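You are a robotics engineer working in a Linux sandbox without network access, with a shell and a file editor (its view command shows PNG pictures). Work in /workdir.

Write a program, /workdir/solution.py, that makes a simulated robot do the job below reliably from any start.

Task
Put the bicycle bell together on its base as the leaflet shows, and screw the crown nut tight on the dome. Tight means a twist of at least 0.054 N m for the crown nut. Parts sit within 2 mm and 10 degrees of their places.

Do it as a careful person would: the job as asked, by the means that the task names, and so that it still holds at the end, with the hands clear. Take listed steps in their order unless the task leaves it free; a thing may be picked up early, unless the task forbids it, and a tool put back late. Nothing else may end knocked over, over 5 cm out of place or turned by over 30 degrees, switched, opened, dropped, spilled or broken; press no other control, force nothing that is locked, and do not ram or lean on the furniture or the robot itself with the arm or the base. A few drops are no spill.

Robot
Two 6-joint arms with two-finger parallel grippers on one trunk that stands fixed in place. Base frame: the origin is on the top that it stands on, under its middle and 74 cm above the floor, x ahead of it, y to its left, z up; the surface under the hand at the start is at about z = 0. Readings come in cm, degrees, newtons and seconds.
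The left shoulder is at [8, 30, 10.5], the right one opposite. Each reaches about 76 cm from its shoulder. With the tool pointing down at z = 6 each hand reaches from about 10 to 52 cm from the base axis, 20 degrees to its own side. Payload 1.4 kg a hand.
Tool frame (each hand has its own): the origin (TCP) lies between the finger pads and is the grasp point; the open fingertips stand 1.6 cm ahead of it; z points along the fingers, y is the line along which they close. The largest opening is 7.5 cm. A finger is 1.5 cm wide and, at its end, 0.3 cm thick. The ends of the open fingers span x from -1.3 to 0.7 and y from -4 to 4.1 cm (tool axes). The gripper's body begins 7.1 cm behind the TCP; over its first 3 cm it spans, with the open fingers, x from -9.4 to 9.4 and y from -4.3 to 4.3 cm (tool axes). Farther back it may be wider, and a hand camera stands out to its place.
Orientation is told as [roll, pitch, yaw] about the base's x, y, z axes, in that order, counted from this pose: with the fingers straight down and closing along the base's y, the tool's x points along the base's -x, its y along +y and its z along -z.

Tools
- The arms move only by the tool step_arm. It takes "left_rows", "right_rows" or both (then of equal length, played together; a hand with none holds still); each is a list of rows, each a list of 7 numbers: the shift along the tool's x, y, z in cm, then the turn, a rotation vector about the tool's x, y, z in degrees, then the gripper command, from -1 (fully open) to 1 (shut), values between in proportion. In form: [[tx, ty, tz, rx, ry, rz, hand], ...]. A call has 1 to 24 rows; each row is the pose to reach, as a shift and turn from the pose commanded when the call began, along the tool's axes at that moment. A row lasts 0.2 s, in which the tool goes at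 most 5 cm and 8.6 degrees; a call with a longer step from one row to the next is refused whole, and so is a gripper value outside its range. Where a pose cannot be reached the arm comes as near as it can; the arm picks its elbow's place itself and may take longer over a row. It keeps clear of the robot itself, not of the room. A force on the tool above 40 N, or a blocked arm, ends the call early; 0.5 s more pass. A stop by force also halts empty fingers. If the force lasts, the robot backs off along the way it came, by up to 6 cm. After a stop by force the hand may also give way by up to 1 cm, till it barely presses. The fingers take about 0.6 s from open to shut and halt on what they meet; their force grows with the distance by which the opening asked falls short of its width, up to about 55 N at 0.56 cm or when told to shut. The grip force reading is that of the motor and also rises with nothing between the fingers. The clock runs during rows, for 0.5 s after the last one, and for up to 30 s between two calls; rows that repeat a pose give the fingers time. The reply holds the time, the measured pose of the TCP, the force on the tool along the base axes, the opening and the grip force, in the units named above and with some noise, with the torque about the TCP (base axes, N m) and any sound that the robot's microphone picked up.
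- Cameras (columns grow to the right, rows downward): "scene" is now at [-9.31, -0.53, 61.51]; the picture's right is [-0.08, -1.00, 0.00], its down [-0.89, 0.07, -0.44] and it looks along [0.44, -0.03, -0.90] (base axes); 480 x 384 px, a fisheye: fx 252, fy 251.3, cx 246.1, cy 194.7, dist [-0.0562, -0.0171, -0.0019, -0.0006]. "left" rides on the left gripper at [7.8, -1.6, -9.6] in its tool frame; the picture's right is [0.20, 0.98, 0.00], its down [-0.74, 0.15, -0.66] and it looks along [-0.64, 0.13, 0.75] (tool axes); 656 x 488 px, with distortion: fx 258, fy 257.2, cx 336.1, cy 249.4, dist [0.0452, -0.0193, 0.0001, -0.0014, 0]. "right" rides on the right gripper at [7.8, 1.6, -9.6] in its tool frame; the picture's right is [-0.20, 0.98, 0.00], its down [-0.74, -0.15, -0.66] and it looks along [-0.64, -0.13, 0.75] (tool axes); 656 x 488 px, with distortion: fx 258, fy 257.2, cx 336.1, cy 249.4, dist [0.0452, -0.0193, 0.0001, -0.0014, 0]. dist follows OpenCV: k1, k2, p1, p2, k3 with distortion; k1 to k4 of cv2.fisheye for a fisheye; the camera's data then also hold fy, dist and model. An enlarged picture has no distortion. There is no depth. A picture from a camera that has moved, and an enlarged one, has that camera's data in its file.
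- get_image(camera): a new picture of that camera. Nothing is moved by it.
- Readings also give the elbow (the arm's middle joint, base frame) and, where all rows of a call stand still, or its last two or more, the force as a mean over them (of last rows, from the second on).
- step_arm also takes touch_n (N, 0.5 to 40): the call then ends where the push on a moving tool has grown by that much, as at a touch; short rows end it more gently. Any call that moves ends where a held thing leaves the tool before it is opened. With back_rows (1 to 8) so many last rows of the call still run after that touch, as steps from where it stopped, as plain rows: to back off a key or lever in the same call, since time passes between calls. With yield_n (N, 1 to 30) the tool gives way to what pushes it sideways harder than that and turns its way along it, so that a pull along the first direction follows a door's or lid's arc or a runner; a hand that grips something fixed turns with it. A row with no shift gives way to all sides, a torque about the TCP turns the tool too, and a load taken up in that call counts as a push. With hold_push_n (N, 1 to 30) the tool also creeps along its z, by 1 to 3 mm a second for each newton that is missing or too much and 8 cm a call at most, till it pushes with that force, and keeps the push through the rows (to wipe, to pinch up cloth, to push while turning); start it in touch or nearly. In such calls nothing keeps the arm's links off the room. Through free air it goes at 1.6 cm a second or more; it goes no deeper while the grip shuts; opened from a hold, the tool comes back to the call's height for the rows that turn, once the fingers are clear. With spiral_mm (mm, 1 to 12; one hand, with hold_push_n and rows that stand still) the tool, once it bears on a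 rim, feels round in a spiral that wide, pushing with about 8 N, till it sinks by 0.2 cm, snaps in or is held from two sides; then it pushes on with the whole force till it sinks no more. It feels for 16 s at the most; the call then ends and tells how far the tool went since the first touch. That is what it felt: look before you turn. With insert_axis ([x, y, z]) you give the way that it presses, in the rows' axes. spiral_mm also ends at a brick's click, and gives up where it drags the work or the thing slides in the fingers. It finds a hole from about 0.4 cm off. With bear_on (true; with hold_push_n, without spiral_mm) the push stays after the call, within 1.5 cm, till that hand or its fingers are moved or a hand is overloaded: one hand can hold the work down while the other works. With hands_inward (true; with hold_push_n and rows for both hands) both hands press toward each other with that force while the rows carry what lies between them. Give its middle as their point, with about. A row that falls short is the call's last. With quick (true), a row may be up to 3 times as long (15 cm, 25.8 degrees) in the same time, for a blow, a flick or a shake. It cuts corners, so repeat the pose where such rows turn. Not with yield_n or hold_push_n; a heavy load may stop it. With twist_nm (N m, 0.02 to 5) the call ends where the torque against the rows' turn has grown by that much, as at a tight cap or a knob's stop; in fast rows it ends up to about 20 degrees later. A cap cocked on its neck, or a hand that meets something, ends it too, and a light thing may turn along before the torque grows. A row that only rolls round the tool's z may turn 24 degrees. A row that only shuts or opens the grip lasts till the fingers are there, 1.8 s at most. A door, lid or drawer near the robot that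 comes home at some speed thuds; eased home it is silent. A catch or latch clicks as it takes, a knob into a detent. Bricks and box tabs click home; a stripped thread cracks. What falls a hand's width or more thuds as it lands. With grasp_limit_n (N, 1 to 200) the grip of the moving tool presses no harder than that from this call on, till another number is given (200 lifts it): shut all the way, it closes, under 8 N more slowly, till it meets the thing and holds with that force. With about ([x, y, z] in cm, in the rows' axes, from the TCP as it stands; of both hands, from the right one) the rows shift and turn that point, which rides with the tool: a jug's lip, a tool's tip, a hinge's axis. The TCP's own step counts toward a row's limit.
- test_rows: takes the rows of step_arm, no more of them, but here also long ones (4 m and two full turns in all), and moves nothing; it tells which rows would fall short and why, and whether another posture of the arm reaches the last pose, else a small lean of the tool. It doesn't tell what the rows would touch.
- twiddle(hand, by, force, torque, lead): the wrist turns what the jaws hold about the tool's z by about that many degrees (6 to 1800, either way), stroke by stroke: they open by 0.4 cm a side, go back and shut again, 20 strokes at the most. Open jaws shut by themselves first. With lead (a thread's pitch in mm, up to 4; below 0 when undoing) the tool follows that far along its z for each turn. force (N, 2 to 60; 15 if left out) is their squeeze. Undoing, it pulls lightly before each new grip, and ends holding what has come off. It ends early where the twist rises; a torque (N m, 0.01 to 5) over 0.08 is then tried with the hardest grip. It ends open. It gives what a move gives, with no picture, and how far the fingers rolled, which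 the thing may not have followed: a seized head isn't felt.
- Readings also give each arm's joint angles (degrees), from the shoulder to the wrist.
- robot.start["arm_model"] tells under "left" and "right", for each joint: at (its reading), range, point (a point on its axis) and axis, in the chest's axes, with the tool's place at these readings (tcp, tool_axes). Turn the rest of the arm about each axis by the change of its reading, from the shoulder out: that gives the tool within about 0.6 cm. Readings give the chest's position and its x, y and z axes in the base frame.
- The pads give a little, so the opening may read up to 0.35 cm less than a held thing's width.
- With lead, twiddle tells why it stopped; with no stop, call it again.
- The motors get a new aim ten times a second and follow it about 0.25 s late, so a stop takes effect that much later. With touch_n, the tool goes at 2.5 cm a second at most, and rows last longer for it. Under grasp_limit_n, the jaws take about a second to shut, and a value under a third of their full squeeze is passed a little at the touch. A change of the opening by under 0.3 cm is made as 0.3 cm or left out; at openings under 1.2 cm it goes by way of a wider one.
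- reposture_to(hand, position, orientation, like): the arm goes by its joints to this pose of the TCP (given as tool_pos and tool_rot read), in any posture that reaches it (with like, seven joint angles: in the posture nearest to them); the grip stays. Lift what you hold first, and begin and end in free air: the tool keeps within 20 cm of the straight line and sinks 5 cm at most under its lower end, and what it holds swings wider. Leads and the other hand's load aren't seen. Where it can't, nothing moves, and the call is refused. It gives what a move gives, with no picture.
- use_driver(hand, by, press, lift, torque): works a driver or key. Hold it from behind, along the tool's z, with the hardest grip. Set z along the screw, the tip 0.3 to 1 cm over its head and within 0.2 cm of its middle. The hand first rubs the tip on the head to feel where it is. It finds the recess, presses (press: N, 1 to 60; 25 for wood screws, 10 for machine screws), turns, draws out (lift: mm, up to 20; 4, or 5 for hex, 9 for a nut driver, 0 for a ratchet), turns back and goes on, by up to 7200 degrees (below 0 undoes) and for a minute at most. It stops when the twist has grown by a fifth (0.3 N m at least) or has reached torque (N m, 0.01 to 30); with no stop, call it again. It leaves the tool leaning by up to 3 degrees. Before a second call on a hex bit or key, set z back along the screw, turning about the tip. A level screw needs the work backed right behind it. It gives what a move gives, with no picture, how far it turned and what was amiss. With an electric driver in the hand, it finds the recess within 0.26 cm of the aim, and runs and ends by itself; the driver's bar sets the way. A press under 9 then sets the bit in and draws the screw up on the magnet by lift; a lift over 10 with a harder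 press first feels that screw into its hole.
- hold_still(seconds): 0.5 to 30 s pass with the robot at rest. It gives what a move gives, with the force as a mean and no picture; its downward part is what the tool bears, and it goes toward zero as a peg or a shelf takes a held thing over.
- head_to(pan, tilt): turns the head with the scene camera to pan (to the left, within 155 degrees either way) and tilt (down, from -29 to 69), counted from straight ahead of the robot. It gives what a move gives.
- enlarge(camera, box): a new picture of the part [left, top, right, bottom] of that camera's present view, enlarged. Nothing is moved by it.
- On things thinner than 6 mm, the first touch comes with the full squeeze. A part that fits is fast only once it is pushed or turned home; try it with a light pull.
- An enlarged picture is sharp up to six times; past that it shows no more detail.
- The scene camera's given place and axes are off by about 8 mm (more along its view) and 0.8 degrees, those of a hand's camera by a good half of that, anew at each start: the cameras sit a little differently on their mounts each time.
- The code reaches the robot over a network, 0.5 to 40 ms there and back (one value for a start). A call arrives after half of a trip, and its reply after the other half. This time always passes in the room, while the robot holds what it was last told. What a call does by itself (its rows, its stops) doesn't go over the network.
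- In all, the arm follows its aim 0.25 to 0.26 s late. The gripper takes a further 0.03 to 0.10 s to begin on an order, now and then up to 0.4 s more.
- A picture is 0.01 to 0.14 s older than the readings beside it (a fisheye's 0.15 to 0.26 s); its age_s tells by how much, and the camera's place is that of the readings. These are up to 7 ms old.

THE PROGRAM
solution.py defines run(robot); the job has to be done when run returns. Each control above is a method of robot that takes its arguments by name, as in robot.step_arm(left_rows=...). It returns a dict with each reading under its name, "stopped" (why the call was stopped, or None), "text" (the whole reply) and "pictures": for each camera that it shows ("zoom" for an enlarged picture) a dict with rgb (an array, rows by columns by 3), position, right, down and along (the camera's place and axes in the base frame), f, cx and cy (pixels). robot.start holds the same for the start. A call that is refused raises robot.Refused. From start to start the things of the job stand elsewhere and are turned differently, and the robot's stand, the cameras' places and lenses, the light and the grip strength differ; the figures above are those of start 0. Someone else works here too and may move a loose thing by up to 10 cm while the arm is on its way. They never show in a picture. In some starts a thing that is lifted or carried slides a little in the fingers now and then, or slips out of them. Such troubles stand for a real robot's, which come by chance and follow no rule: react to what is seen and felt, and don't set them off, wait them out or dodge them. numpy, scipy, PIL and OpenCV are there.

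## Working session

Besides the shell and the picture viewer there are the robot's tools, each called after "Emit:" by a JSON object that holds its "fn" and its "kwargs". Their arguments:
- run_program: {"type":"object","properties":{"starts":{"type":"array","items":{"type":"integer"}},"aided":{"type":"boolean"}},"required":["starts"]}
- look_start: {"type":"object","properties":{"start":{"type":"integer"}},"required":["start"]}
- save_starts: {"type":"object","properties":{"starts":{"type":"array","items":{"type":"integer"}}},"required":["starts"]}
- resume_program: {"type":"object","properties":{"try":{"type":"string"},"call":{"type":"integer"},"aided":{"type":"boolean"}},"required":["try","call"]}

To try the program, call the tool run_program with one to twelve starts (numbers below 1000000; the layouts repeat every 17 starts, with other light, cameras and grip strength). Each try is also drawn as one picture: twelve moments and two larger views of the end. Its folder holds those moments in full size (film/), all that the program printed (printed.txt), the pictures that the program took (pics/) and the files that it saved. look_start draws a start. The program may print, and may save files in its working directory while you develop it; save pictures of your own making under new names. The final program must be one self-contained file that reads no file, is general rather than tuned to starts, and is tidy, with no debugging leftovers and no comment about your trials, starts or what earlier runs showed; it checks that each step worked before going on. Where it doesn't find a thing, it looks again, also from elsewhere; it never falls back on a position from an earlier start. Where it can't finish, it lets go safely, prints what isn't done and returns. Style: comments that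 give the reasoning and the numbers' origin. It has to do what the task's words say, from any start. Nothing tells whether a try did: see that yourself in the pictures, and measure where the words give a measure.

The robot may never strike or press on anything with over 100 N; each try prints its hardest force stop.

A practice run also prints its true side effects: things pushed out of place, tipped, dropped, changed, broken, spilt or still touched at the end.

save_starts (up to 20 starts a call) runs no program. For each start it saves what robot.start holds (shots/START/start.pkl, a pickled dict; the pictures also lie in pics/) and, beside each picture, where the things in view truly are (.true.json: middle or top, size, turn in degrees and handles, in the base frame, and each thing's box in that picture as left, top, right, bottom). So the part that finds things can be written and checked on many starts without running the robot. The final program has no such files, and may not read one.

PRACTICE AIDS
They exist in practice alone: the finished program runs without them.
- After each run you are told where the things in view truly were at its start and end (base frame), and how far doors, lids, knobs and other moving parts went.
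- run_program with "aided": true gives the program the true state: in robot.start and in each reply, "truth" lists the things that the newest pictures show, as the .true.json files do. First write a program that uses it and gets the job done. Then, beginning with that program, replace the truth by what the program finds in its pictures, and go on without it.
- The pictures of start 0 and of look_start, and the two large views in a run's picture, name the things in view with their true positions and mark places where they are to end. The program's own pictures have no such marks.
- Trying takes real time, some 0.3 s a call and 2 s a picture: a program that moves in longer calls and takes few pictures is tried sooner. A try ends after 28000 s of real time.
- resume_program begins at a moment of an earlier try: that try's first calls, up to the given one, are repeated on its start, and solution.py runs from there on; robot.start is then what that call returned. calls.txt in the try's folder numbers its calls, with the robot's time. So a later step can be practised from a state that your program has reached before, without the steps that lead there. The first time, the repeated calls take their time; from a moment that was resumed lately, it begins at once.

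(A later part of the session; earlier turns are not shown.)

Emit:
{"fn": "run_program", "kwargs": {"starts": [0,1,3,4,9,11], "aided": true}}

```text
start 0: the program ran to its end; ended at 121 s after 75 calls; force stops 0; side effects: none; picture: runs/007_start0/film.png
truly, at the start (base frame, cm): thumb lever middle [38.7, 11.5, 2.2], turned -90.0 degrees; rotor arm middle [22.1, -1.4, 1.0], turned -146.0 degrees; bell dome middle [34.1, -20.1, 1.7], turned -92.0 degrees; crown nut middle [42.3, -5.4, 1.4], turned 138.0 degrees; bell leaflet middle [57.9, 7.7, 13.3], turned -85.0 degrees; bell base middle [33.0, -2.0, 5.7], turned -90.0 degrees; bell board middle [33.0, -2.0, 1.0], turned -90.0 degrees
truly, at the end (base frame, cm): thumb lever middle [38.7, 11.5, 2.2], turned -90.0 degrees; lever spring middle [31.4, -11.3, 1.2], turned -36.0 degrees; keeper link middle [32.0, 6.5, 1.9], turned 0.0 degrees; rotor arm middle [22.1, -1.4, 1.0], turned -146.0 degrees; bell dome middle [34.1, -20.1, 1.7], turned -92.0 degrees; crown nut middle [42.3, -5.4, 1.4], turned 138.0 degrees; bell leaflet middle [57.9, 7.7, 13.3], turned -85.0 degrees; bell base middle [33.0, -2.0, 5.7], turned -90.0 degrees; bell board middle [33.0, -2.0, 1.0], turned -90.0 degrees
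5.18] err [-0.13 -0.13  0.  ] rerr [-0.4  0.1  0.1] F [-0.5 -0.6 -0.7] w 7.5
 right t 27.1 p [30.24 -4.12 16.11] err [-0.01  0.01  0.02] rerr [ 0.1 -0.1 -0.2] F [-1.3 -1.7 -1.3] w 7.5
 right t 31.7 p [32.41 -9.16 14.64] err [-0.06 -0.02 -0.2 ] rerr [-0.1  0.4  0.2] F [-0.1 -0.2 -0.5] w 7.5
 right t 34.9 p [21.81 -7.79 14.51] err [ 0.03  0.   -0.07] rerr [0.2 0.  0.1] F [0.  1.4 1.5] w 7.5
 right t 36.5 p [22.83 -9.59 15.84] err [-0.07  0.12 -0.01] rerr [-0.1 -0.   0.1] F [0.4 1.2 1.7] w 7.5
 right t 41.0 p [ 33.96 -16.84  14.39] err [ 0.09 -0.08  0.02] rerr [-0.2 -0.  -0.3] F [-0.5  0.8 -0.1] w 7.5
 right t 45.2 p [ 21.35 -10.31  15.27] err [-0.03 -0.04 -0.09] rerr [-0.2  0.1  0.3] F [0.7 0.8 0.4] w 7.5
 right t 52.5 p [30.99 -4.29 14.57] err [-0.08 -0.15 -0.08] rerr [-0.1  0.1 -0.2] F [-1.  -0.8 -0.5] w 7.5
 right t 59.4 p [30.54  0.94 15.31] err [-0.08  0.   -0.09] rerr [0.3 0.  0.6] F [-0.8 -0.7  0. ] w 7.5
 right t 64.8 p [ 32.48 -15.45  17.11] err [ 0.05  0.01 -0.12] rerr [-0.3 -0.2 -0.1] F [1.5 0.6 0.8] w 7.5
 left t 76.8 p [31.34 -2.7  15.52] err [-0.1  -0.04  0.09] rerr [-0.4  0.1  0.4] F [-1.2  1.2 -1.1] w 7.5
 left t 79.8 p [30.67  8.38 16.73] err [ 0.04 -0.04 -0.12] rerr [ 0.1 -0.2 -0.1] F [-0.1 -1.3  0.2] w 7.5
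 left t 84.6 p [26.32  6.93 17.91] err [ 0.1  -0.05  0.01] rerr [-0.1  0.1  0.1] F [ 1.3 -1.   0.8] w 7.5
 left t 88.6 p [31.31  5.12 15.66] err [ 0.04 -0.08 -0.01] rerr [0.1 0.2 0. ] F [-0.4  0.3 -0.2] w 7.5
 left t 91.2 p [35.16 -4.08 17.79] err [0.17 0.04 0.17] rerr [ 0.2 -0.2 -0.1] F [-1.1  1.3 -1.3] w 7.5
 left t 94.9 p [35.06  5.67 14.98] err [ 0.01  0.06 -0.08] rerr [ 0.2 -0.   0.1] F [ 0.   0.7 -0.4] w 7.5
 left t 96.5 p [33.12  0.52 15.64] err [-0.13  0.03 -0.05] rerr [0.1 0.  0. ] F [-0.5  0.6  0.3] w 7.5
 left t 99.1 p [24.83 -4.88 17.89] err [-0.05  0.01  0.03] rerr [-0.1  0.2 -0.4] F [ 0.9 -2.   0.1] w 7.5
 left t 102.1 p [32.15  4.33 17.25] err [0.09 0.01 0.1 ] rerr [-0.1 -0.2  0. ] F [-1.   1.2 -1.3] w 7.5
 left t 103.7 p [33.81  7.37 16.79] err [0.02 0.11 0.03] rerr [0.3 0.  0.1] F [ 1.3 -0.8  1.4] w 7.5
 left t 107.3 p [20.97  3.45 17.43] err [ 0.13 -0.07  0.01] rerr [-0.2  0.1 -0.3] F [ 0.6 -0.7  1. ] w 7.5
 left t 111.5 p [27.62  8.07 16.3 ] err [ 0.06  0.   -0.02] rerr [ 0.3 -0.2  0.3] F [ 0.6 -1.1  0.5] w 7.5
 left t 113.9 p [22.98 -1.53 16.71] err [-0.13 -0.1  -0.11] rerr [-0.1  0.3  0. ] F [-0.7  1.9 -1.4] w 7.5
 left t 117.7 p [34.12 -0.79 17.89] err [0.02 0.04 0.01] rerr [ 0.1 -0.5 -0. ] F [-0.4  0.7 -0.6] w 7.5

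start 1: the program ran to its end; ended at 109 s after 74 calls; force stops 0; side effects: none; picture: runs/007_start1/film.png
truly, at the start (base frame, cm): lever spring middle [35.7, -12.1, 1.2], turned 63.0 degrees; rotor arm middle [14.1, -6.1, 1.0], turned 70.0 degrees; bell dome middle [33.1, -24.3, 1.8], turned -106.0 degrees; bell leaflet middle [54.3, -9.0, 13.3], turned -81.0 degrees; bell base middle [28.0, -7.0, 5.7], turned -90.0 degrees; bell board middle [28.0, -7.0, 1.0], turned -90.0 degrees; inner tube box middle [39.0, 70.0, -4.8], turned -97.0 degrees
truly, at the end (base frame, cm): thumb lever middle [33.7, 6.5, 2.2], turned -90.0 degrees; lever spring middle [35.7, -12.1, 1.2], turned 63.0 degrees; double gear middle [27.0, 6.5, 1.8], turned -90.0 degrees; keeper link middle [27.0, 1.5, 1.9], turned 0.0 degrees; rotor arm middle [14.1, -6.1, 1.0], turned 70.0 degrees; bell dome middle [33.1, -24.3, 1.8], turned -106.0 degrees; bell leaflet middle [54.3, -9.0, 13.3], turned -81.0 degrees; bell base middle [28.0, -7.0, 5.7], turned -90.0 degrees; bell board middle [28.0, -7.0, 1.0], turned -90.0 degrees; inner tube box middle [39.0, 70.0, -4.8], turned -97.0 degrees
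0.8 -1.  -1.4] w 7.51
 right t 26.2 p [ 31.38 -14.97  15.17] err [ 0.01 -0.   -0.01] rerr [-0.1  0.2 -0.3] F [-0.5 -0.1 -1. ] w 7.51
 right t 28.4 p [25.23 -9.03 16.06] err [-0.02  0.1  -0.03] rerr [ 0.1  0.  -0. ] F [0. 0. 0.] w 7.51
 right t 32.7 p [ 27.44 -14.11  14.86] err [-0.03  0.03  0.02] rerr [ 0.  -0.   0.2] F [1.4 0.3 0.4] w 7.51
 right t 36.1 p [ 16.83 -12.76  14.57] err [ 0.05  0.03 -0.01] rerr [-0.   0.   0.3] F [-0.2 -1.2 -1. ] w 7.51
 right t 38.4 p [31.14 -7.15 16.69] err [-0.03 -0.08  0.  ] rerr [-0.4 -0.2 -0.4] F [-0.1 -0.8 -0.4] w 7.51
 right t 41.0 p [ 17.91 -14.59  15.82] err [ 0.01  0.12 -0.03] rerr [ 0.4 -0.1  0.2] F [1.1 1.5 0.7] w 7.51
 right t 45.9 p [ 28.8  -21.77  14.31] err [-0.07 -0.01 -0.06] rerr [-0.1 -0.  -0.1] F [-0.8  0.6  0.1] w 7.51
 right t 50.5 p [ 16.39 -15.07  15.43] err [0.01 0.2  0.07] rerr [ 0.4 -0.2  0.1] F [ 0.6 -0.4  1.2] w 7.51
 right t 57.8 p [26.01 -9.15 14.66] err [-0.06 -0.01  0.01] rerr [ 0.1 -0.  -0.2] F [ 0.3 -0.4  0. ] w 7.51
 left t 69.8 p [ 3.146e+01 -1.000e-02  1.727e+01] err [ 0.06  0.15 -0.08] rerr [ 0.3 -0.   0.1] F [-0.1  0.1 -0.3] w 7.51
 left t 71.9 p [27.44  6.45 17.16] err [ 0.01 -0.01 -0.07] rerr [-0.1  0.5  0.2] F [ 1.1 -1.1  0.1] w 7.51
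 left t 73.7 p [25.68  3.44 16.86] err [0.05 0.02 0.01] rerr [ 0.2 -0.2 -0.2] F [-1.9  0.6 -1.1] w 7.51
 left t 78.4 p [21.21  1.95 17.85] err [-0.01 -0.03 -0.05] rerr [-0.3  0.2 -0.3] F [-0.1 -0.3  0.3] w 7.51
 left t 82.6 p [26.21  0.19 15.65] err [-0.06 -0.01 -0.02] rerr [-0.2  0.2  0.2] F [-0.6  1.6 -0.8] w 7.51
 left t 85.2 p [30.07 -9.19 17.75] err [ 0.08 -0.07  0.13] rerr [-0.1 -0.6 -0.2] F [ 0.2  0.3 -0.4] w 7.51
 left t 88.7 p [30.05  0.63 15.  ] err [-0.    0.02 -0.06] rerr [0.1 0.2 0.2] F [ 1.  -1.3  0.6] w 7.51
 left t 90.3 p [28.24 -4.52 15.65] err [-0.01 -0.01 -0.04] rerr [-0.2  0.1 -0.1] F [-0.2 -0.4  0.2] w 7.51
 left t 92.8 p [19.79 -9.8  17.75] err [-0.09  0.09 -0.11] rerr [ 0.   0.4 -0.1] F [ 0.1 -1.6  0.2] w 7.51
 left t 95.8 p [27.13 -0.65 17.18] err [0.07 0.03 0.03] rerr [ 0.3 -0.1 -0.2] F [-0.3  0.3 -0.1] w 7.51
 left t 97.5 p [28.81  2.31 16.65] err [ 0.02  0.05 -0.11] rerr [0.1 0.2 0. ] F [ 1.  -1.2  0.6] w 7.51
 left t 99.3 p [22.5   3.02 16.33] err [-0.06 -0.05  0.01] rerr [-0.2  0.2  0.1] F [ 0.2 -1.1  1.1] w 7.51
 left t 101.7 p [18.02 -6.5  16.89] err [-0.09 -0.07  0.07] rerr [-0.1  0.1  0.1] F [ 1.2  2.4 -0.6] w 7.51
 left t 105.7 p [29.13 -5.78 17.86] err [ 0.03  0.05 -0.02] rerr [-0.  -0.1  0.1] F [-0.7  2.1 -1.3] w 7.51

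start 3: the program ran to its end; ended at 106 s after 73 calls; force stops 0; side effects: none; picture: runs/007_start3/film.png
truly, at the start (base frame, cm): thumb lever middle [33.7, 11.5, 2.2], turned -90.0 degrees; rotor arm middle [15.6, -2.8, 1.0], turned 74.0 degrees; bell dome middle [28.8, -22.9, 1.1], turned -7.0 degrees; crown nut middle [35.3, 19.1, 0.5], turned -52.0 degrees; bell leaflet middle [52.4, 10.3, 13.3], turned -93.0 degrees; bell base middle [28.0, -2.0, 5.7], turned -90.0 degrees; bell board middle [28.0, -2.0, 1.0], turned -90.0 degrees
truly, at the end (base frame, cm): thumb lever middle [33.7, 11.5, 2.2], turned -90.0 degrees; lever spring middle [36.7, 1.6, 1.2], turned -68.0 degrees; keeper link middle [27.0, 6.5, 1.9], turned 0.0 degrees; rotor arm middle [15.6, -2.8, 1.0], turned 74.0 degrees; bell dome middle [28.8, -22.9, 1.1], turned -7.0 degrees; crown nut middle [35.3, 19.1, 0.5], turned -52.0 degrees; bell leaflet middle [52.4, 10.3, 13.3], turned -93.0 degrees; bell base middle [28.0, -2.0, 5.7], turned -90.0 degrees; bell board middle [28.0, -2.0, 1.0], turned -90.0 degrees
3 ] err [-0.   -0.05 -0.01] rerr [-0.1  0.2  0.2] F [-0.3  0.   1.4] w 7.5
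 right t 22.4 p [23.05 -2.36 15.07] err [-0.06 -0.06 -0.11] rerr [-0.5 -0.2 -0. ] F [ 0.4 -0.3 -0.3] w 7.5
 right t 28.9 p [ 31.25 -10.03  15.28] err [-0.12 -0.06  0.1 ] rerr [-0.  -0.1 -0.2] F [-0.7  0.6  0. ] w 7.5
 right t 31.0 p [25.18 -4.02 16.1 ] err [-0.07  0.11  0.01] rerr [ 0.1  0.  -0.1] F [-0.4  0.3 -0.2] w 7.5
 right t 35.6 p [27.41 -9.12 14.84] err [-0.06  0.02  0.  ] rerr [-0.1 -0.1  0.1] F [0.9 0.6 0.9] w 7.5
 right t 38.9 p [16.68 -7.79 14.53] err [-0.1   0.   -0.05] rerr [0.1 0.1 0.3] F [0.6 0.6 0.4] w 7.5
 right t 41.3 p [31.08 -2.07 16.65] err [-0.09 -0.   -0.04] rerr [-0.1 -0.1 -0.2] F [0.6 0.5 0. ] w 7.5
 right t 43.6 p [17.9  -9.59 15.84] err [ 0.    0.12 -0.01] rerr [0.1 0.2 0.3] F [0.5 1.  0. ] w 7.5
 right t 48.5 p [ 28.99 -16.83  14.34] err [ 0.12 -0.07 -0.03] rerr [-0.2 -0.   0. ] F [-0.3  0.1 -0.4] w 7.5
 right t 53.1 p [ 16.35 -10.31  15.31] err [-0.03 -0.04 -0.05] rerr [-0.  0. -0.] F [ 0.4  0.  -0.5] w 7.5
 left t 67.5 p [26.1   0.32 14.68] err [0.03 0.18 0.03] rerr [-0.1  0.1  0.2] F [ 0.9 -1.4 -0.3] w 7.5
 left t 70.9 p [31.37  4.87 17.26] err [-0.03  0.03 -0.09] rerr [ 0.1  0.2 -0.4] F [-0.1 -0.9  0.1] w 7.5
 left t 73.0 p [27.27 11.43 17.18] err [-0.16 -0.03 -0.05] rerr [-0.3  0.2  0.3] F [ 0.7 -1.2  0.9] w 7.5
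 left t 75.6 p [26.44 -2.68 15.46] err [-0.   -0.02  0.03] rerr [-0.2  0.1  0. ] F [-0.5  2.4  0. ] w 7.5
 left t 78.5 p [25.62  8.49 16.83] err [-0.01  0.07 -0.02] rerr [ 0.3  0.2 -0.4] F [-0.3  1.1 -0.5] w 7.5
 left t 83.2 p [21.21  6.97 17.84] err [-0.01 -0.01 -0.06] rerr [ 0.1  0.1 -0.2] F [0.  1.4 0.1] w 7.5
 left t 87.4 p [26.23  5.18 15.6 ] err [-0.04 -0.02 -0.07] rerr [-0.   0.1  0. ] F [ 1.  -2.3  0.2] w 7.5
 left t 89.5 p [29.85 -4.06 17.61] err [-0.14  0.06 -0.01] rerr [-0.1 -0.4 -0.1] F [-0.3  0.5 -0.4] w 7.5
 left t 93.3 p [30.    5.67 14.93] err [-0.05  0.06 -0.13] rerr [0.1 0.  0.1] F [ 1.5 -1.5  0.7] w 7.5
 left t 94.8 p [28.11  0.52 15.66] err [-0.14  0.03 -0.03] rerr [ 0.1  0.  -0.2] F [-0.5  0.4  0.6] w 7.5
 left t 96.6 p [29.93 -0.69 15.62] err [-0.05 -0.02 -0.01] rerr [-0.   0.  -0.1] F [ 0.8 -0.1  0.6] w 7.5
 left t 98.9 p [19.8  -4.95 17.77] err [-0.08 -0.06 -0.09] rerr [ 0.4  0.3 -0.2] F [ 0.9 -1.1  0.7] w 7.5
 left t 101.7 p [27.19  4.32 17.07] err [ 0.13 -0.   -0.08] rerr [ 0.2 -0.4 -0. ] F [-0.1  0.  -0.4] w 7.5
 left t 103.2 p [28.67  7.35 16.75] err [-0.12  0.09 -0.01] rerr [0.2 0.1 0.1] F [-0.1 -0.4 -0.7] w 7.5

start 4: the program ran to its end; ended at 120 s after 75 calls; force stops 0; side effects: none; picture: runs/007_start4/film.png
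truly, at the start (base frame, cm): thumb lever middle [38.7, 11.5, 2.2], turned -90.0 degrees; lever spring middle [41.7, 17.0, 0.3], turned -139.0 degrees; rotor arm middle [17.6, -3.7, 1.0], turned 156.0 degrees; bell dome middle [41.3, -0.4, 2.0], turned 96.0 degrees; crown nut middle [40.9, -14.5, 1.4], turned 45.0 degrees; bell leaflet middle [59.0, -8.7, 13.3], turned -92.0 degrees; bell base middle [33.0, -2.0, 5.6], turned -90.0 degrees; bell board middle [33.0, -2.0, 1.0], turned -90.0 degrees
truly, at the end (base frame, cm): thumb lever middle [38.7, 11.5, 2.2], turned -90.0 degrees; lever spring middle [41.7, 17.0, 0.3], turned -139.0 degrees; double gear middle [32.0, 11.5, 1.8], turned -90.0 degrees; keeper link middle [32.0, 6.5, 1.9], turned 0.0 degrees; rotor arm middle [17.6, -3.7, 1.0], turned 156.0 degrees; bell dome middle [41.3, -0.4, 2.0], turned 96.0 degrees; crown nut middle [40.9, -14.5, 1.4], turned 45.0 degrees; bell leaflet middle [59.0, -8.7, 13.3], turned -92.0 degrees; bell base middle [33.0, -2.0, 5.6], turned -90.0 degrees; bell board middle [33.0, -2.0, 1.0], turned -90.0 degrees
2 -0.    0.09] rerr [-0.4 -0.1  0.1] F [ 0.4  0.3 -0.2] w 7.5
 right t 27.0 p [30.3  -4.22 16.18] err [ 0.05 -0.09  0.09] rerr [-0.1 -0.1 -0.2] F [-1.3 -0.8 -1.6] w 7.5
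 right t 31.6 p [32.5  -9.14 14.9 ] err [0.03 0.   0.06] rerr [-0.  -0.   0.2] F [-1.3 -1.1 -0.9] w 7.5
 right t 34.7 p [21.84 -7.75 14.58] err [0.06 0.04 0.  ] rerr [ 0.2 -0.1  0.3] F [0.7 0.5 0.9] w 7.5
 right t 36.3 p [22.89 -9.67 15.84] err [-0.01  0.04 -0.01] rerr [-0.2  0.2  0.1] F [0.4 1.4 1.9] w 7.5
 right t 40.9 p [ 33.86 -16.75  14.49] err [-0.01  0.01  0.12] rerr [-0.1 -0.2 -0.1] F [-1.2  0.2  0.1] w 7.5
 right t 45.0 p [ 21.37 -10.33  15.35] err [-0.01 -0.06 -0.01] rerr [-0.1  0.5 -0.1] F [0.7 0.  0.6] w 7.5
 right t 52.3 p [31.05 -4.15 14.7 ] err [-0.02 -0.01  0.05] rerr [-0.   0.1 -0. ] F [-1.1 -1.3 -0.2] w 7.5
 right t 59.2 p [30.6   1.   15.43] err [-0.02  0.06  0.03] rerr [ 0.3 -0.   0.1] F [-0.4 -0.5 -0.5] w 7.5
 right t 64.6 p [ 32.45 -15.48  17.11] err [ 0.02 -0.02 -0.12] rerr [-0.1  0.  -0.1] F [1.1 0.6 0.7] w 7.5
 left t 76.5 p [31.34 -2.56 15.5 ] err [-0.1   0.1   0.07] rerr [-0.2  0.4  0.1] F [-0.4  1.2 -0.6] w 7.5
 left t 79.5 p [30.71  8.5  16.82] err [ 0.08  0.08 -0.03] rerr [ 0.4  0.1 -0.2] F [ 2.1 -0.9  0.7] w 7.5
 left t 84.3 p [26.24  6.98 17.85] err [ 0.02  0.   -0.05] rerr [-0.1  0.1 -0.3] F [-1.2  0.7 -0.3] w 7.5
 left t 88.2 p [31.22  5.31 15.78] err [-0.05  0.11  0.11] rerr [-0.2  0.1  0.3] F [-1.1  1.  -0.1] w 7.5
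 left t 90.8 p [35.09 -4.03 17.61] err [ 0.1   0.09 -0.01] rerr [ 0.  -0.4 -0.3] F [-2.4  1.8 -1.8] w 7.5
 left t 94.6 p [35.14  5.59 14.95] err [ 0.09 -0.02 -0.11] rerr [ 0.2 -0.   0. ] F [ 2.2 -0.2  0.3] w 7.5
 left t 96.2 p [33.18  0.53 15.74] err [-0.07  0.04  0.05] rerr [-0.1  0.  -0.2] F [1.3 1.  0. ] w 7.5
 left t 98.7 p [24.78 -4.82 17.84] err [-0.1   0.07 -0.02] rerr [ 0.2  0.2 -0.3] F [ 0.5 -0.9  1. ] w 7.5
 left t 101.7 p [32.07  4.39 17.1 ] err [ 0.01  0.07 -0.05] rerr [ 0.1 -0.4 -0.3] F [-1.1  1.2  1. ] w 7.5
 left t 103.3 p [33.79  7.4  16.63] err [ 0.    0.14 -0.13] rerr [ 0.1 -0.1  0.2] F [ 0.4 -1.1 -0.6] w 7.5
 left t 106.8 p [20.83  3.44 17.39] err [-0.01 -0.08 -0.03] rerr [-0.3  0.1 -0.3] F [ 1.  -1.2  0. ] w 7.5
 left t 111.0 p [27.58  8.06 16.22] err [ 0.02 -0.01 -0.1 ] rerr [0.2 0.  0.2] F [ 0.5 -0.8  2.3] w 7.5
 left t 113.4 p [23.09 -1.5  16.98] err [-0.02 -0.07  0.16] rerr [-0.3  0.1  0.1] F [-0.6  1.1  1. ] w 7.5
 left t 117.2 p [34.07 -0.8  18.  ] err [-0.03  0.03  0.12] rerr [-0.1 -0.2 -0.3] F [-1.4  0.2 -1. ] w 7.5

start 9: the program ran to its end; ended at 113 s after 74 calls; force stops 0; side effects: none; picture: runs/007_start9/film.png
truly, at the start (base frame, cm): thumb lever middle [33.7, 6.5, 2.2], turned -90.0 degrees; lever spring middle [38.8, 7.7, 0.3], turned 74.0 degrees; rotor arm middle [20.7, -10.2, 1.9], turned -64.0 degrees; bell dome middle [29.2, -17.8, 2.0], turned 12.0 degrees; crown nut middle [36.3, -29.8, 0.5], turned -20.0 degrees; bell leaflet middle [52.8, -11.4, 13.3], turned -87.0 degrees; bell base middle [28.0, -7.0, 5.7], turned -90.0 degrees; bell board middle [28.0, -7.0, 1.0], turned -90.0 degrees; inner tube box middle [39.0, 70.0, -4.8], turned -97.0 degrees
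truly, at the end (base frame, cm): thumb lever middle [33.7, 6.5, 2.2], turned -90.0 degrees; lever spring middle [38.8, 7.7, 0.3], turned 74.0 degrees; double gear middle [27.0, 6.5, 1.8], turned -90.0 degrees; keeper link middle [27.0, 1.5, 1.9], turned 0.0 degrees; rotor arm middle [20.7, -10.2, 1.9], turned -64.0 degrees; striker ring middle [21.8, -15.5, 1.9], turned -90.0 degrees; striker ring middle [21.8, -20.5, 1.9], turned -90.0 degrees; bell dome middle [29.2, -17.8, 2.0], turned 12.0 degrees; crown nut middle [36.3, -29.8, 0.5], turned -20.0 degrees; bell leaflet middle [52.8, -11.4, 13.3], turned -87.0 degrees; bell base middle [28.0, -7.0, 5.7], turned -90.0 degrees; bell board middle [28.0, -7.0, 1.0], turned -90.0 degrees; inner tube box middle [39.0, 70.0, -4.8], turned -97.0 degrees
 err [-0.06  0.07  0.  ] rerr [0.1 0.1 0.1] F [ 0.4  0.5 -0.9] w 7.5
 right t 21.9 p [23.14 -7.38 15.15] err [ 0.03 -0.08 -0.03] rerr [-0.3 -0.  -0.1] F [-0.9 -0.1  0.5] w 7.5
 right t 28.6 p [ 31.29 -14.95  15.2 ] err [-0.08  0.02  0.02] rerr [-0.1 -0.1 -0.3] F [-1.5  0.8 -0.7] w 7.5
 right t 30.8 p [25.19 -9.08 16.  ] err [-0.06  0.05 -0.09] rerr [ 0.2  0.4 -0. ] F [ 0.1 -0.2 -0.3] w 7.5
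 right t 35.2 p [ 27.42 -14.1   14.79] err [-0.05  0.04 -0.05] rerr [0.1 0.1 0.2] F [-0.5 -0.4 -0.3] w 7.5
 right t 38.6 p [ 16.9  -12.72  14.62] err [0.12 0.07 0.04] rerr [ 0.3 -0.2  0.1] F [ 0.2 -0.2  0.4] w 7.5
 right t 41.0 p [31.14 -7.11 16.68] err [-0.03 -0.04 -0.01] rerr [-0.  -0.2 -0. ] F [-1.2  0.4 -0.5] w 7.5
 right t 43.6 p [ 17.87 -14.71  15.78] err [-0.03 -0.   -0.07] rerr [0.1 0.3 0. ] F [0.1 1.2 0.3] w 7.5
 right t 48.6 p [ 28.82 -21.86  14.35] err [-0.05 -0.1  -0.02] rerr [-0.2 -0.  -0.4] F [-1.3  1.1 -0.9] w 7.5
 right t 53.2 p [ 16.38 -15.18  15.42] err [0.   0.09 0.06] rerr [0.2 0.1 0.1] F [0.3 0.1 0. ] w 7.5
 left t 69.1 p [30.62 -3.39 14.37] err [-0.06  0.06 -0.1 ] rerr [-0.1  0.2  0. ] F [ 1.4 -0.4  0.3] w 7.5
 left t 76.5 p [26.13 -4.85 14.66] err [0.06 0.01 0.01] rerr [0.1 0.  0.3] F [ 0.7 -0.7  0.6] w 7.5
 left t 79.9 p [31.35 -0.14 17.24] err [-0.05  0.02 -0.11] rerr [-0.   0.3 -0.3] F [-1.8  1.6 -1.3] w 7.5
 left t 82.1 p [27.41  6.48 17.22] err [-0.02  0.02 -0.01] rerr [-0.1  0.1 -0. ] F [ 0.2 -1.   0.6] w 7.5
 left t 83.9 p [25.72  3.43 16.89] err [0.09 0.01 0.04] rerr [ 0.3 -0.3 -0.3] F [-0.6  1.2 -1. ] w 7.5
 left t 88.7 p [21.2   1.94 17.89] err [-0.02 -0.04 -0.01] rerr [ 0.1  0.1 -0.1] F [ 0.8 -2.4  0.7] w 7.5
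 left t 92.9 p [26.23  0.24 15.67] err [-0.04  0.04  0.  ] rerr [-0.1 -0.   0.3] F [-0.9  1.  -1.2] w 7.5
 left t 95.6 p [30.07 -9.06 17.67] err [0.08 0.06 0.05] rerr [ 0.1 -0.  -0.1] F [-0.4  0.9 -1. ] w 7.5
 left t 99.2 p [30.02  0.66 15.02] err [-0.03  0.05 -0.04] rerr [0.3 0.  0.3] F [ 0.4 -0.7  1.6] w 7.5
 left t 100.8 p [28.17 -4.46 15.66] err [-0.08  0.05 -0.03] rerr [-0.1  0.3 -0.1] F [ 0.4 -0.8  0.7] w 7.5
 left t 103.4 p [19.85 -9.93 17.89] err [-0.03 -0.04  0.03] rerr [-0.   0.2 -0.4] F [-0.1  1.1 -0.3] w 7.5
 left t 106.4 p [27.17 -0.72 17.13] err [ 0.11 -0.04 -0.02] rerr [-0.1 -0.1 -0.1] F [ 1.  -1.4  0.5] w 7.5
 left t 108.2 p [28.79  2.28 16.71] err [ 0.    0.02 -0.05] rerr [0.3 0.1 0.3] F [ 0.7 -0.6  0.7] w 7.5
 left t 110.0 p [22.53  3.06 16.3 ] err [-0.03 -0.01 -0.02] rerr [-0.2  0.4  0.3] F [ 1.1 -2.3  0.2] w 7.5

start 11: the program ran to its end; ended at 123 s after 76 calls; force stops 0; side effects: none; picture: runs/007_start11/film.png
truly, at the start (base frame, cm): thumb lever middle [38.7, 16.5, 2.2], turned -90.0 degrees; lever spring middle [36.8, -14.9, 0.8], turned 104.0 degrees; rotor arm middle [19.2, 5.6, 1.0], turned -121.0 degrees; bell dome middle [38.5, -8.5, 2.0], turned -90.0 degrees; crown nut middle [32.2, 24.9, 0.5], turned 154.0 degrees; bell base middle [33.0, 3.0, 5.7], turned -90.0 degrees; bell board middle [33.0, 3.0, 1.0], turned -90.0 degrees; bell leaflet middle [58.4, -0.1, 13.3], turned -79.0 degrees
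truly, at the end (base frame, cm): thumb lever middle [38.7, 16.5, 2.2], turned -90.0 degrees; lever spring middle [36.8, -14.9, 0.8], turned 104.0 degrees; rotor arm middle [19.2, 5.6, 1.0], turned -121.0 degrees; striker ring middle [26.8, -5.5, 1.9], turned -90.0 degrees; striker ring middle [26.8, -10.5, 1.9], turned -90.0 degrees; bell dome middle [38.5, -8.5, 2.0], turned -90.0 degrees; crown nut middle [32.2, 24.9, 0.5], turned 154.0 degrees; bell base middle [33.0, 3.0, 5.7], turned -90.0 degrees; bell board middle [33.0, 3.0, 1.0], turned -90.0 degrees; bell leaflet middle [58.4, -0.1, 13.3], turned -79.0 degrees
 0.02] rerr [-0.   0.  -0.3] F [-0.1  0.4  0.8] w 7.49
 right t 27.8 p [32.39 -4.11 14.82] err [-0.08  0.03 -0.02] rerr [-0.1  0.2  0.3] F [1.  1.9 0.4] w 7.49
 right t 30.9 p [21.8  -2.77 14.57] err [ 0.02  0.02 -0.01] rerr [-0.1  0.1  0.1] F [ 0.2  0.6 -0.2] w 7.49
 right t 32.5 p [22.88 -4.6  15.91] err [-0.02  0.11  0.06] rerr [ 0.2 -0.   0.1] F [0.  0.  0.8] w 7.49
 right t 37.0 p [ 33.72 -11.78  14.33] err [-0.15 -0.02 -0.04] rerr [-0.1 -0.  -0.1] F [-0.9 -0.2  0.4] w 7.49
 right t 41.2 p [21.37 -5.23 15.38] err [-0.01  0.04  0.02] rerr [0.1 0.1 0.3] F [1.1 0.3 0.1] w 7.49
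 right t 48.4 p [31.06  0.81 14.68] err [-0.01 -0.05  0.03] rerr [ 0.1 -0.   0. ] F [-0.4 -0.6 -0.1] w 7.49
 right t 55.3 p [30.6   5.93 15.43] err [-0.02 -0.01  0.03] rerr [0.2 0.2 0. ] F [-0.3 -2.3  0.4] w 7.49
 right t 60.4 p [ 32.4  -10.47  17.26] err [-0.03 -0.01  0.03] rerr [-0.1  0.  -0.2] F [-0.4  0.2 -1. ] w 7.49
 right t 67.1 p [22.15 -3.27 15.51] err [0.01 0.03 0.  ] rerr [ 0.  0. -0.] F [ 0.9  0.3 -0.2] w 7.49
 left t 82.0 p [31.33  2.34 15.39] err [-0.11  0.   -0.04] rerr [-0.1  0.2  0.1] F [-0.4 -0.5 -0.9] w 7.49
 left t 84.8 p [30.61 13.47 16.8 ] err [-0.02  0.05 -0.05] rerr [ 0.2 -0.1 -0.4] F [ 0.4 -0.7  1.4] w 7.49
 left t 89.3 p [26.24 11.88 17.95] err [ 0.02 -0.1   0.05] rerr [-0.2 -0.1 -0. ] F [ 2.5 -0.1  0.2] w 7.49
 left t 93.2 p [31.2  10.23 15.63] err [-0.07  0.03 -0.04] rerr [-0.1  0.   0.1] F [ 0.7 -0.5 -0.4] w 7.49
 left t 95.6 p [34.98  0.93 17.66] err [-0.01  0.05  0.04] rerr [ 0.4 -0.3 -0. ] F [-1.8  1.7 -1.3] w 7.49
 left t 99.3 p [35.04 10.58 14.98] err [-0.01 -0.03 -0.08] rerr [0.3 0.  0.1] F [ 1.1 -0.6  0.5] w 7.49
 left t 100.9 p [33.21  5.58 15.65] err [-0.04  0.09 -0.04] rerr [ 0.   0.1 -0.4] F [ 0.9 -0.6  1. ] w 7.49
 left t 102.6 p [34.98  4.32 15.57] err [ 0.   -0.01 -0.06] rerr [-0.1 -0.1 -0. ] F [ 1.  -1.1  1. ] w 7.49
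 left t 104.9 p [24.91  0.17 17.84] err [ 0.03  0.06 -0.02] rerr [ 0.2  0.3 -0.3] F [ 1.1 -2.2  0.4] w 7.49
 left t 107.7 p [32.11  9.37 17.15] err [0.05 0.05 0.  ] rerr [ 0.1 -0.3 -0.1] F [ 1.8 -0.9  0.1] w 7.49
 left t 109.2 p [33.79 12.33 16.72] err [ 0.    0.07 -0.04] rerr [0.3 0.2 0.3] F [ 1.4 -1.2 -0.8] w 7.49
 left t 112.8 p [20.89  8.36 17.35] err [ 0.05 -0.16 -0.07] rerr [-0.4 -0.  -0.5] F [1.3 0.1 0.5] w 7.49
 left t 116.9 p [27.57 13.08 16.34] err [0.01 0.01 0.02] rerr [0.2 0.1 0. ] F [ 0.8  1.3 -0.8] w 7.49
 left t 119.5 p [26.78  1.27 17.29] err [-0.    0.01 -0.05] rerr [-0.4 -0.   0.4] F [-1.2  0.9 -1.5] w 7.49
```

```bash
cd /workdir && ls . src dev runs && cat src/10_geom.py src/20_shapes.py
```

```text
.:
dev
mont.py
pics
runs
shots
solution.py
src
start0

dev:
a4.py
base2.pkl
baseT.pkl
c_base.py
c_base2.py
c_finger.py
c_more.py
c_parts.py
calib.py
e1.py
e2.py
e3.py
e4.py
e5.py
env.py
finger.pkl
kin.py
lib0.py
tools.py

runs:
002_start0
003_start0
004_start0
005_start0
006_start0
006_start4
007_start0
007_start1
007_start11
007_start3
007_start4
007_start9

src:
10_geom.py
20_shapes.py
30_vision.py
import cv2
import numpy as np
from scipy.spatial.transform import Rotation

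# ----------------------------------------------------------------------------------------------
# Poses. Lengths are in cm and angles in degrees; a pose is a 4 x 4 matrix.
# ----------------------------------------------------------------------------------------------

UP = np.array([0.0, 0.0, 1.0])
FINGERS_DOWN = np.diag([-1.0, 1.0, -1.0])  # the tool's axes at roll = pitch = yaw = 0
inv = np.linalg.inv
norm = np.linalg.norm


def unit(v):
    return v / np.maximum(norm(v, axis=-1, keepdims=True), 1e-12)


def rotmat(vector):
    return cv2.Rodrigues(np.radians(np.array(vector, float)))[0]


def rotvec(matrix):
    return Rotation.from_matrix(matrix[:3, :3]).as_rotvec(degrees=True)


def pose(place=(0, 0, 0), turn=(0, 0, 0)):
    """A pose from a place and either a rotation vector or a rotation matrix."""
    T = np.eye(4)
    T[:3, :3] = turn if np.ndim(turn) == 2 else rotmat(turn)
    T[:3, 3] = place
    return T


def level(x, y, z, yaw=0.0):
    return pose((x, y, z), (0, 0, yaw))


def apply(T, points):
    return np.asarray(points, float) @ T[:3, :3].T + T[:3, 3]


def shifted(T, shift):
    return pose(shift) @ T


def offset(A, B):
    """The shift and turn that take pose A to pose B, in A's axes."""
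    D = inv(A) @ B
    return np.r_[D[:3, 3], rotvec(D)]


def yaw_of(T):
    return np.degrees(np.arctan2(T[1, 0] - T[0, 1], T[0, 0] + T[1, 1]))


def tilt_of(T):
    return np.degrees(np.arccos(np.clip(T[2, 2], -1, 1)))


def wrap(angle, period=360.0):
    return (angle + period / 2) % period - period / 2


# ----------------------------------------------------------------------------------------------
# Solids: meshes that know which of their edges show in a picture.
# ----------------------------------------------------------------------------------------------

class Solid:
    """Triangles, which hide what lies behind them, and edges with the normals of their two faces."""

    FIELDS = ("triangles", "ends", "normals", "sharp")

    def __init__(self, triangles, ends, normals, sharp):
        self.triangles, self.ends, self.normals, self.sharp = triangles, ends, normals, sharp

    def __add__(self, other):
        return Solid(*(np.concatenate([getattr(self, k), getattr(other, k)]) for k in self.FIELDS))

    def at(self, T):
        return Solid(apply(T, self.triangles), apply(T, self.ends), self.normals @ T[:3, :3].T, self.sharp)

    def mute(self):
        """The same solid as a mere screen, whose own edges aren't looked for."""
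        return Solid(self.triangles, self.ends[:0], self.normals[:0], self.sharp[:0])


def loft(rings, hollow=False, crease=33.0):
    """A skin over rings of points (anticlockwise, from the bottom up); capped unless it closes on itself.

    Faces that meet at more than `crease` degrees make a sharp edge; other edges show only as outline.
    """
    rings = np.array(rings, float)
    if hollow:
        rings = np.concatenate([rings, rings[:1]])
    else:
        middles = np.broadcast_to(rings.mean(1, keepdims=True), rings.shape)
        rings = np.concatenate([middles[:1], rings, middles[-1:]])
    beside = np.roll(rings, -1, 1)
    a, b, c, d = rings[:-1], beside[:-1], beside[1:], rings[1:]
    faces = unit(np.cross(c - a, d - b))
    triangles = np.concatenate([np.stack(t, 2).reshape(-1, 3, 3) for t in ((a, b, c), (a, c, d))])
    ends = np.concatenate([np.stack(e, 2).reshape(-1, 2, 3) for e in ((a, b), (a, d))])
    normals = np.concatenate([np.stack([faces, np.roll(faces, 1, k)], 2).reshape(-1, 2, 3) for k in (0, 1)])
    bend = (normals[:, 0] * normals[:, 1]).sum(1)
    keep = (norm(ends[:, 0] - ends[:, 1], axis=1) > 1e-6) & (bend < 1 - 1e-9)
    return Solid(triangles, ends[keep], normals[keep], bend[keep] < np.cos(np.radians(crease)))


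def circle(radius, centre=(0, 0), n=24, span=None):
    t = np.radians(np.linspace(*span, n) if span else np.arange(n) * 360.0 / n)
    return np.c_[np.cos(t), np.sin(t)] * radius + centre


def at_height(outline, z):
    return np.c_[outline, np.full(len(outline), z)]


def prism(outline, bottom, top):
    return loft([at_height(outline, bottom), at_height(outline, top)])


def lathe(profile, centre=(0, 0), n=24, **how):
    """A turned solid; the profile lists (radius, height)."""
    return loft([at_height(circle(r, centre, n), z) for r, z in profile], **how)


def pin(centre, radius, bottom, top, chamfer):
    return lathe([(radius, bottom), (radius, top - chamfer), (radius - chamfer, top)], centre, 20)


def capsule(start, end, radius):
    """The outline of a bar with round ends whose centres lie on the x axis."""
    return np.r_[circle(radius, (end, 0), 11, (-90, 90)), circle(radius, (start, 0), 11, (90, 270))]


def rounded_box(low, high, radius):
    rings = []
    for slope in (-90, -60, -30, -0.01, 0.01, 30, 60, 90):
        r = max(radius * np.cos(np.radians(slope)), 1e-3)
        z = (high[2] - radius if slope > 0 else low[2] + radius) + radius * np.sin(np.radians(slope))
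        x0, y0, x1, y1 = low[0] + radius, low[1] + radius, high[0] - radius, high[1] - radius
        corners = enumerate([(x1, y1), (x0, y1), (x0, y0), (x1, y0)])
        rings.append(at_height(np.concatenate([circle(r, c, 4, (90 * k, 90 * k + 90)) for k, c in corners]), z))
    return loft(rings, crease=60.0)


def marking(outline, z, side=1.0):
    """A closed line on a level face, such as a hole's rim; side -1 puts it on an underside."""
    points = at_height(outline, z)
    normals = np.broadcast_to(UP * side, (len(points), 2, 3))
    ends = np.stack([points, np.roll(points, -1, 0)], 1)
    return Solid(np.zeros((0, 3, 3)), ends, normals, np.ones(len(points), bool))


def cog(count, root, tip, foot, crest, phase=0.0, pitch=None):
    """The outline of `count` teeth, `foot` wide at the root radius and `crest` wide at the tip radius."""
    tooth = np.array([(root, -foot / 2), (tip, -crest / 2), (tip, crest / 2), (root, foot / 2)])
    angles = phase + (pitch or 360.0 / count) * np.arange(count)
    return np.concatenate([tooth @ rotmat((0, 0, a))[:2, :2].T for a in angles])


# ----------------------------------------------------------------------------------------------
# The bell. Sizes were measured from close-ups of the parts. The base's frame has its origin where
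# the post meets the cup's floor, x away from the lever's gap and z up; a part's frame has its origin
# on its underside.
# ----------------------------------------------------------------------------------------------

LEVER_PIN, GEAR_PIN, SPRING_PIN = np.array([(-1.3, 0.0), (0.3, -1.38), (1.3, 1.4)])
LEVER_HOOK = np.array([0.1, 1.0])  # the lever's own pin for the spring, from its hub
PIN_TOP, HOOK_TOP, SHOULDER, POST_TOP = 0.94, 0.75, 2.35, 3.2
BOARD_TOP, TABLE_TOP = -6.3, -7.2
BOARD_HALF = np.array([10.0, 16.5])


def base_solid():
    arc = (-148.0, 158.0)  # the rim leaves a gap for the lever
    section = ((2.575, -0.2), (2.575, 0.35), (2.7, 0.35), (2.7, -0.2))
    solid = loft(np.stack([at_height(circle(r, n=42, span=arc), z) for r, z in section], 1))
    solid += prism(np.r_[circle(2.575, n=42, span=arc), circle(2.7, n=8, span=(arc[1], arc[0] + 360))], -0.2, 0)
    solid += lathe([(0.25, 0), (0.25, SHOULDER)], n=20) + pin((0, 0), 0.195, SHOULDER, POST_TOP, 0.07)
    solid += pin(LEVER_PIN, 0.18, 0, PIN_TOP, 0.07) + pin(GEAR_PIN, 0.18, 0, PIN_TOP, 0.07)
    solid += lathe([(0.3, 0), (0.3, 0.255)], SPRING_PIN, 20) + pin(SPRING_PIN, 0.125, 0.255, HOOK_TOP, 0.055)
    solid += rounded_box((-3.8, -4.8, -6.17), (3.8, 4.8, -3.6), 0.2)
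    for y in (-3.6, 3.6):
        solid += rounded_box((-1.4, y - 0.6, -4.0), (1.4, y + 0.6, -0.6), 0.2)
    bar = lathe([(0.99, -5.6), (1.11, -5.48), (1.11, 5.48), (0.99, 5.6)], n=32)
    return solid + bar.at(pose((0, 0, -2.0), (90, 0, 0)))


BASE = base_solid()
```

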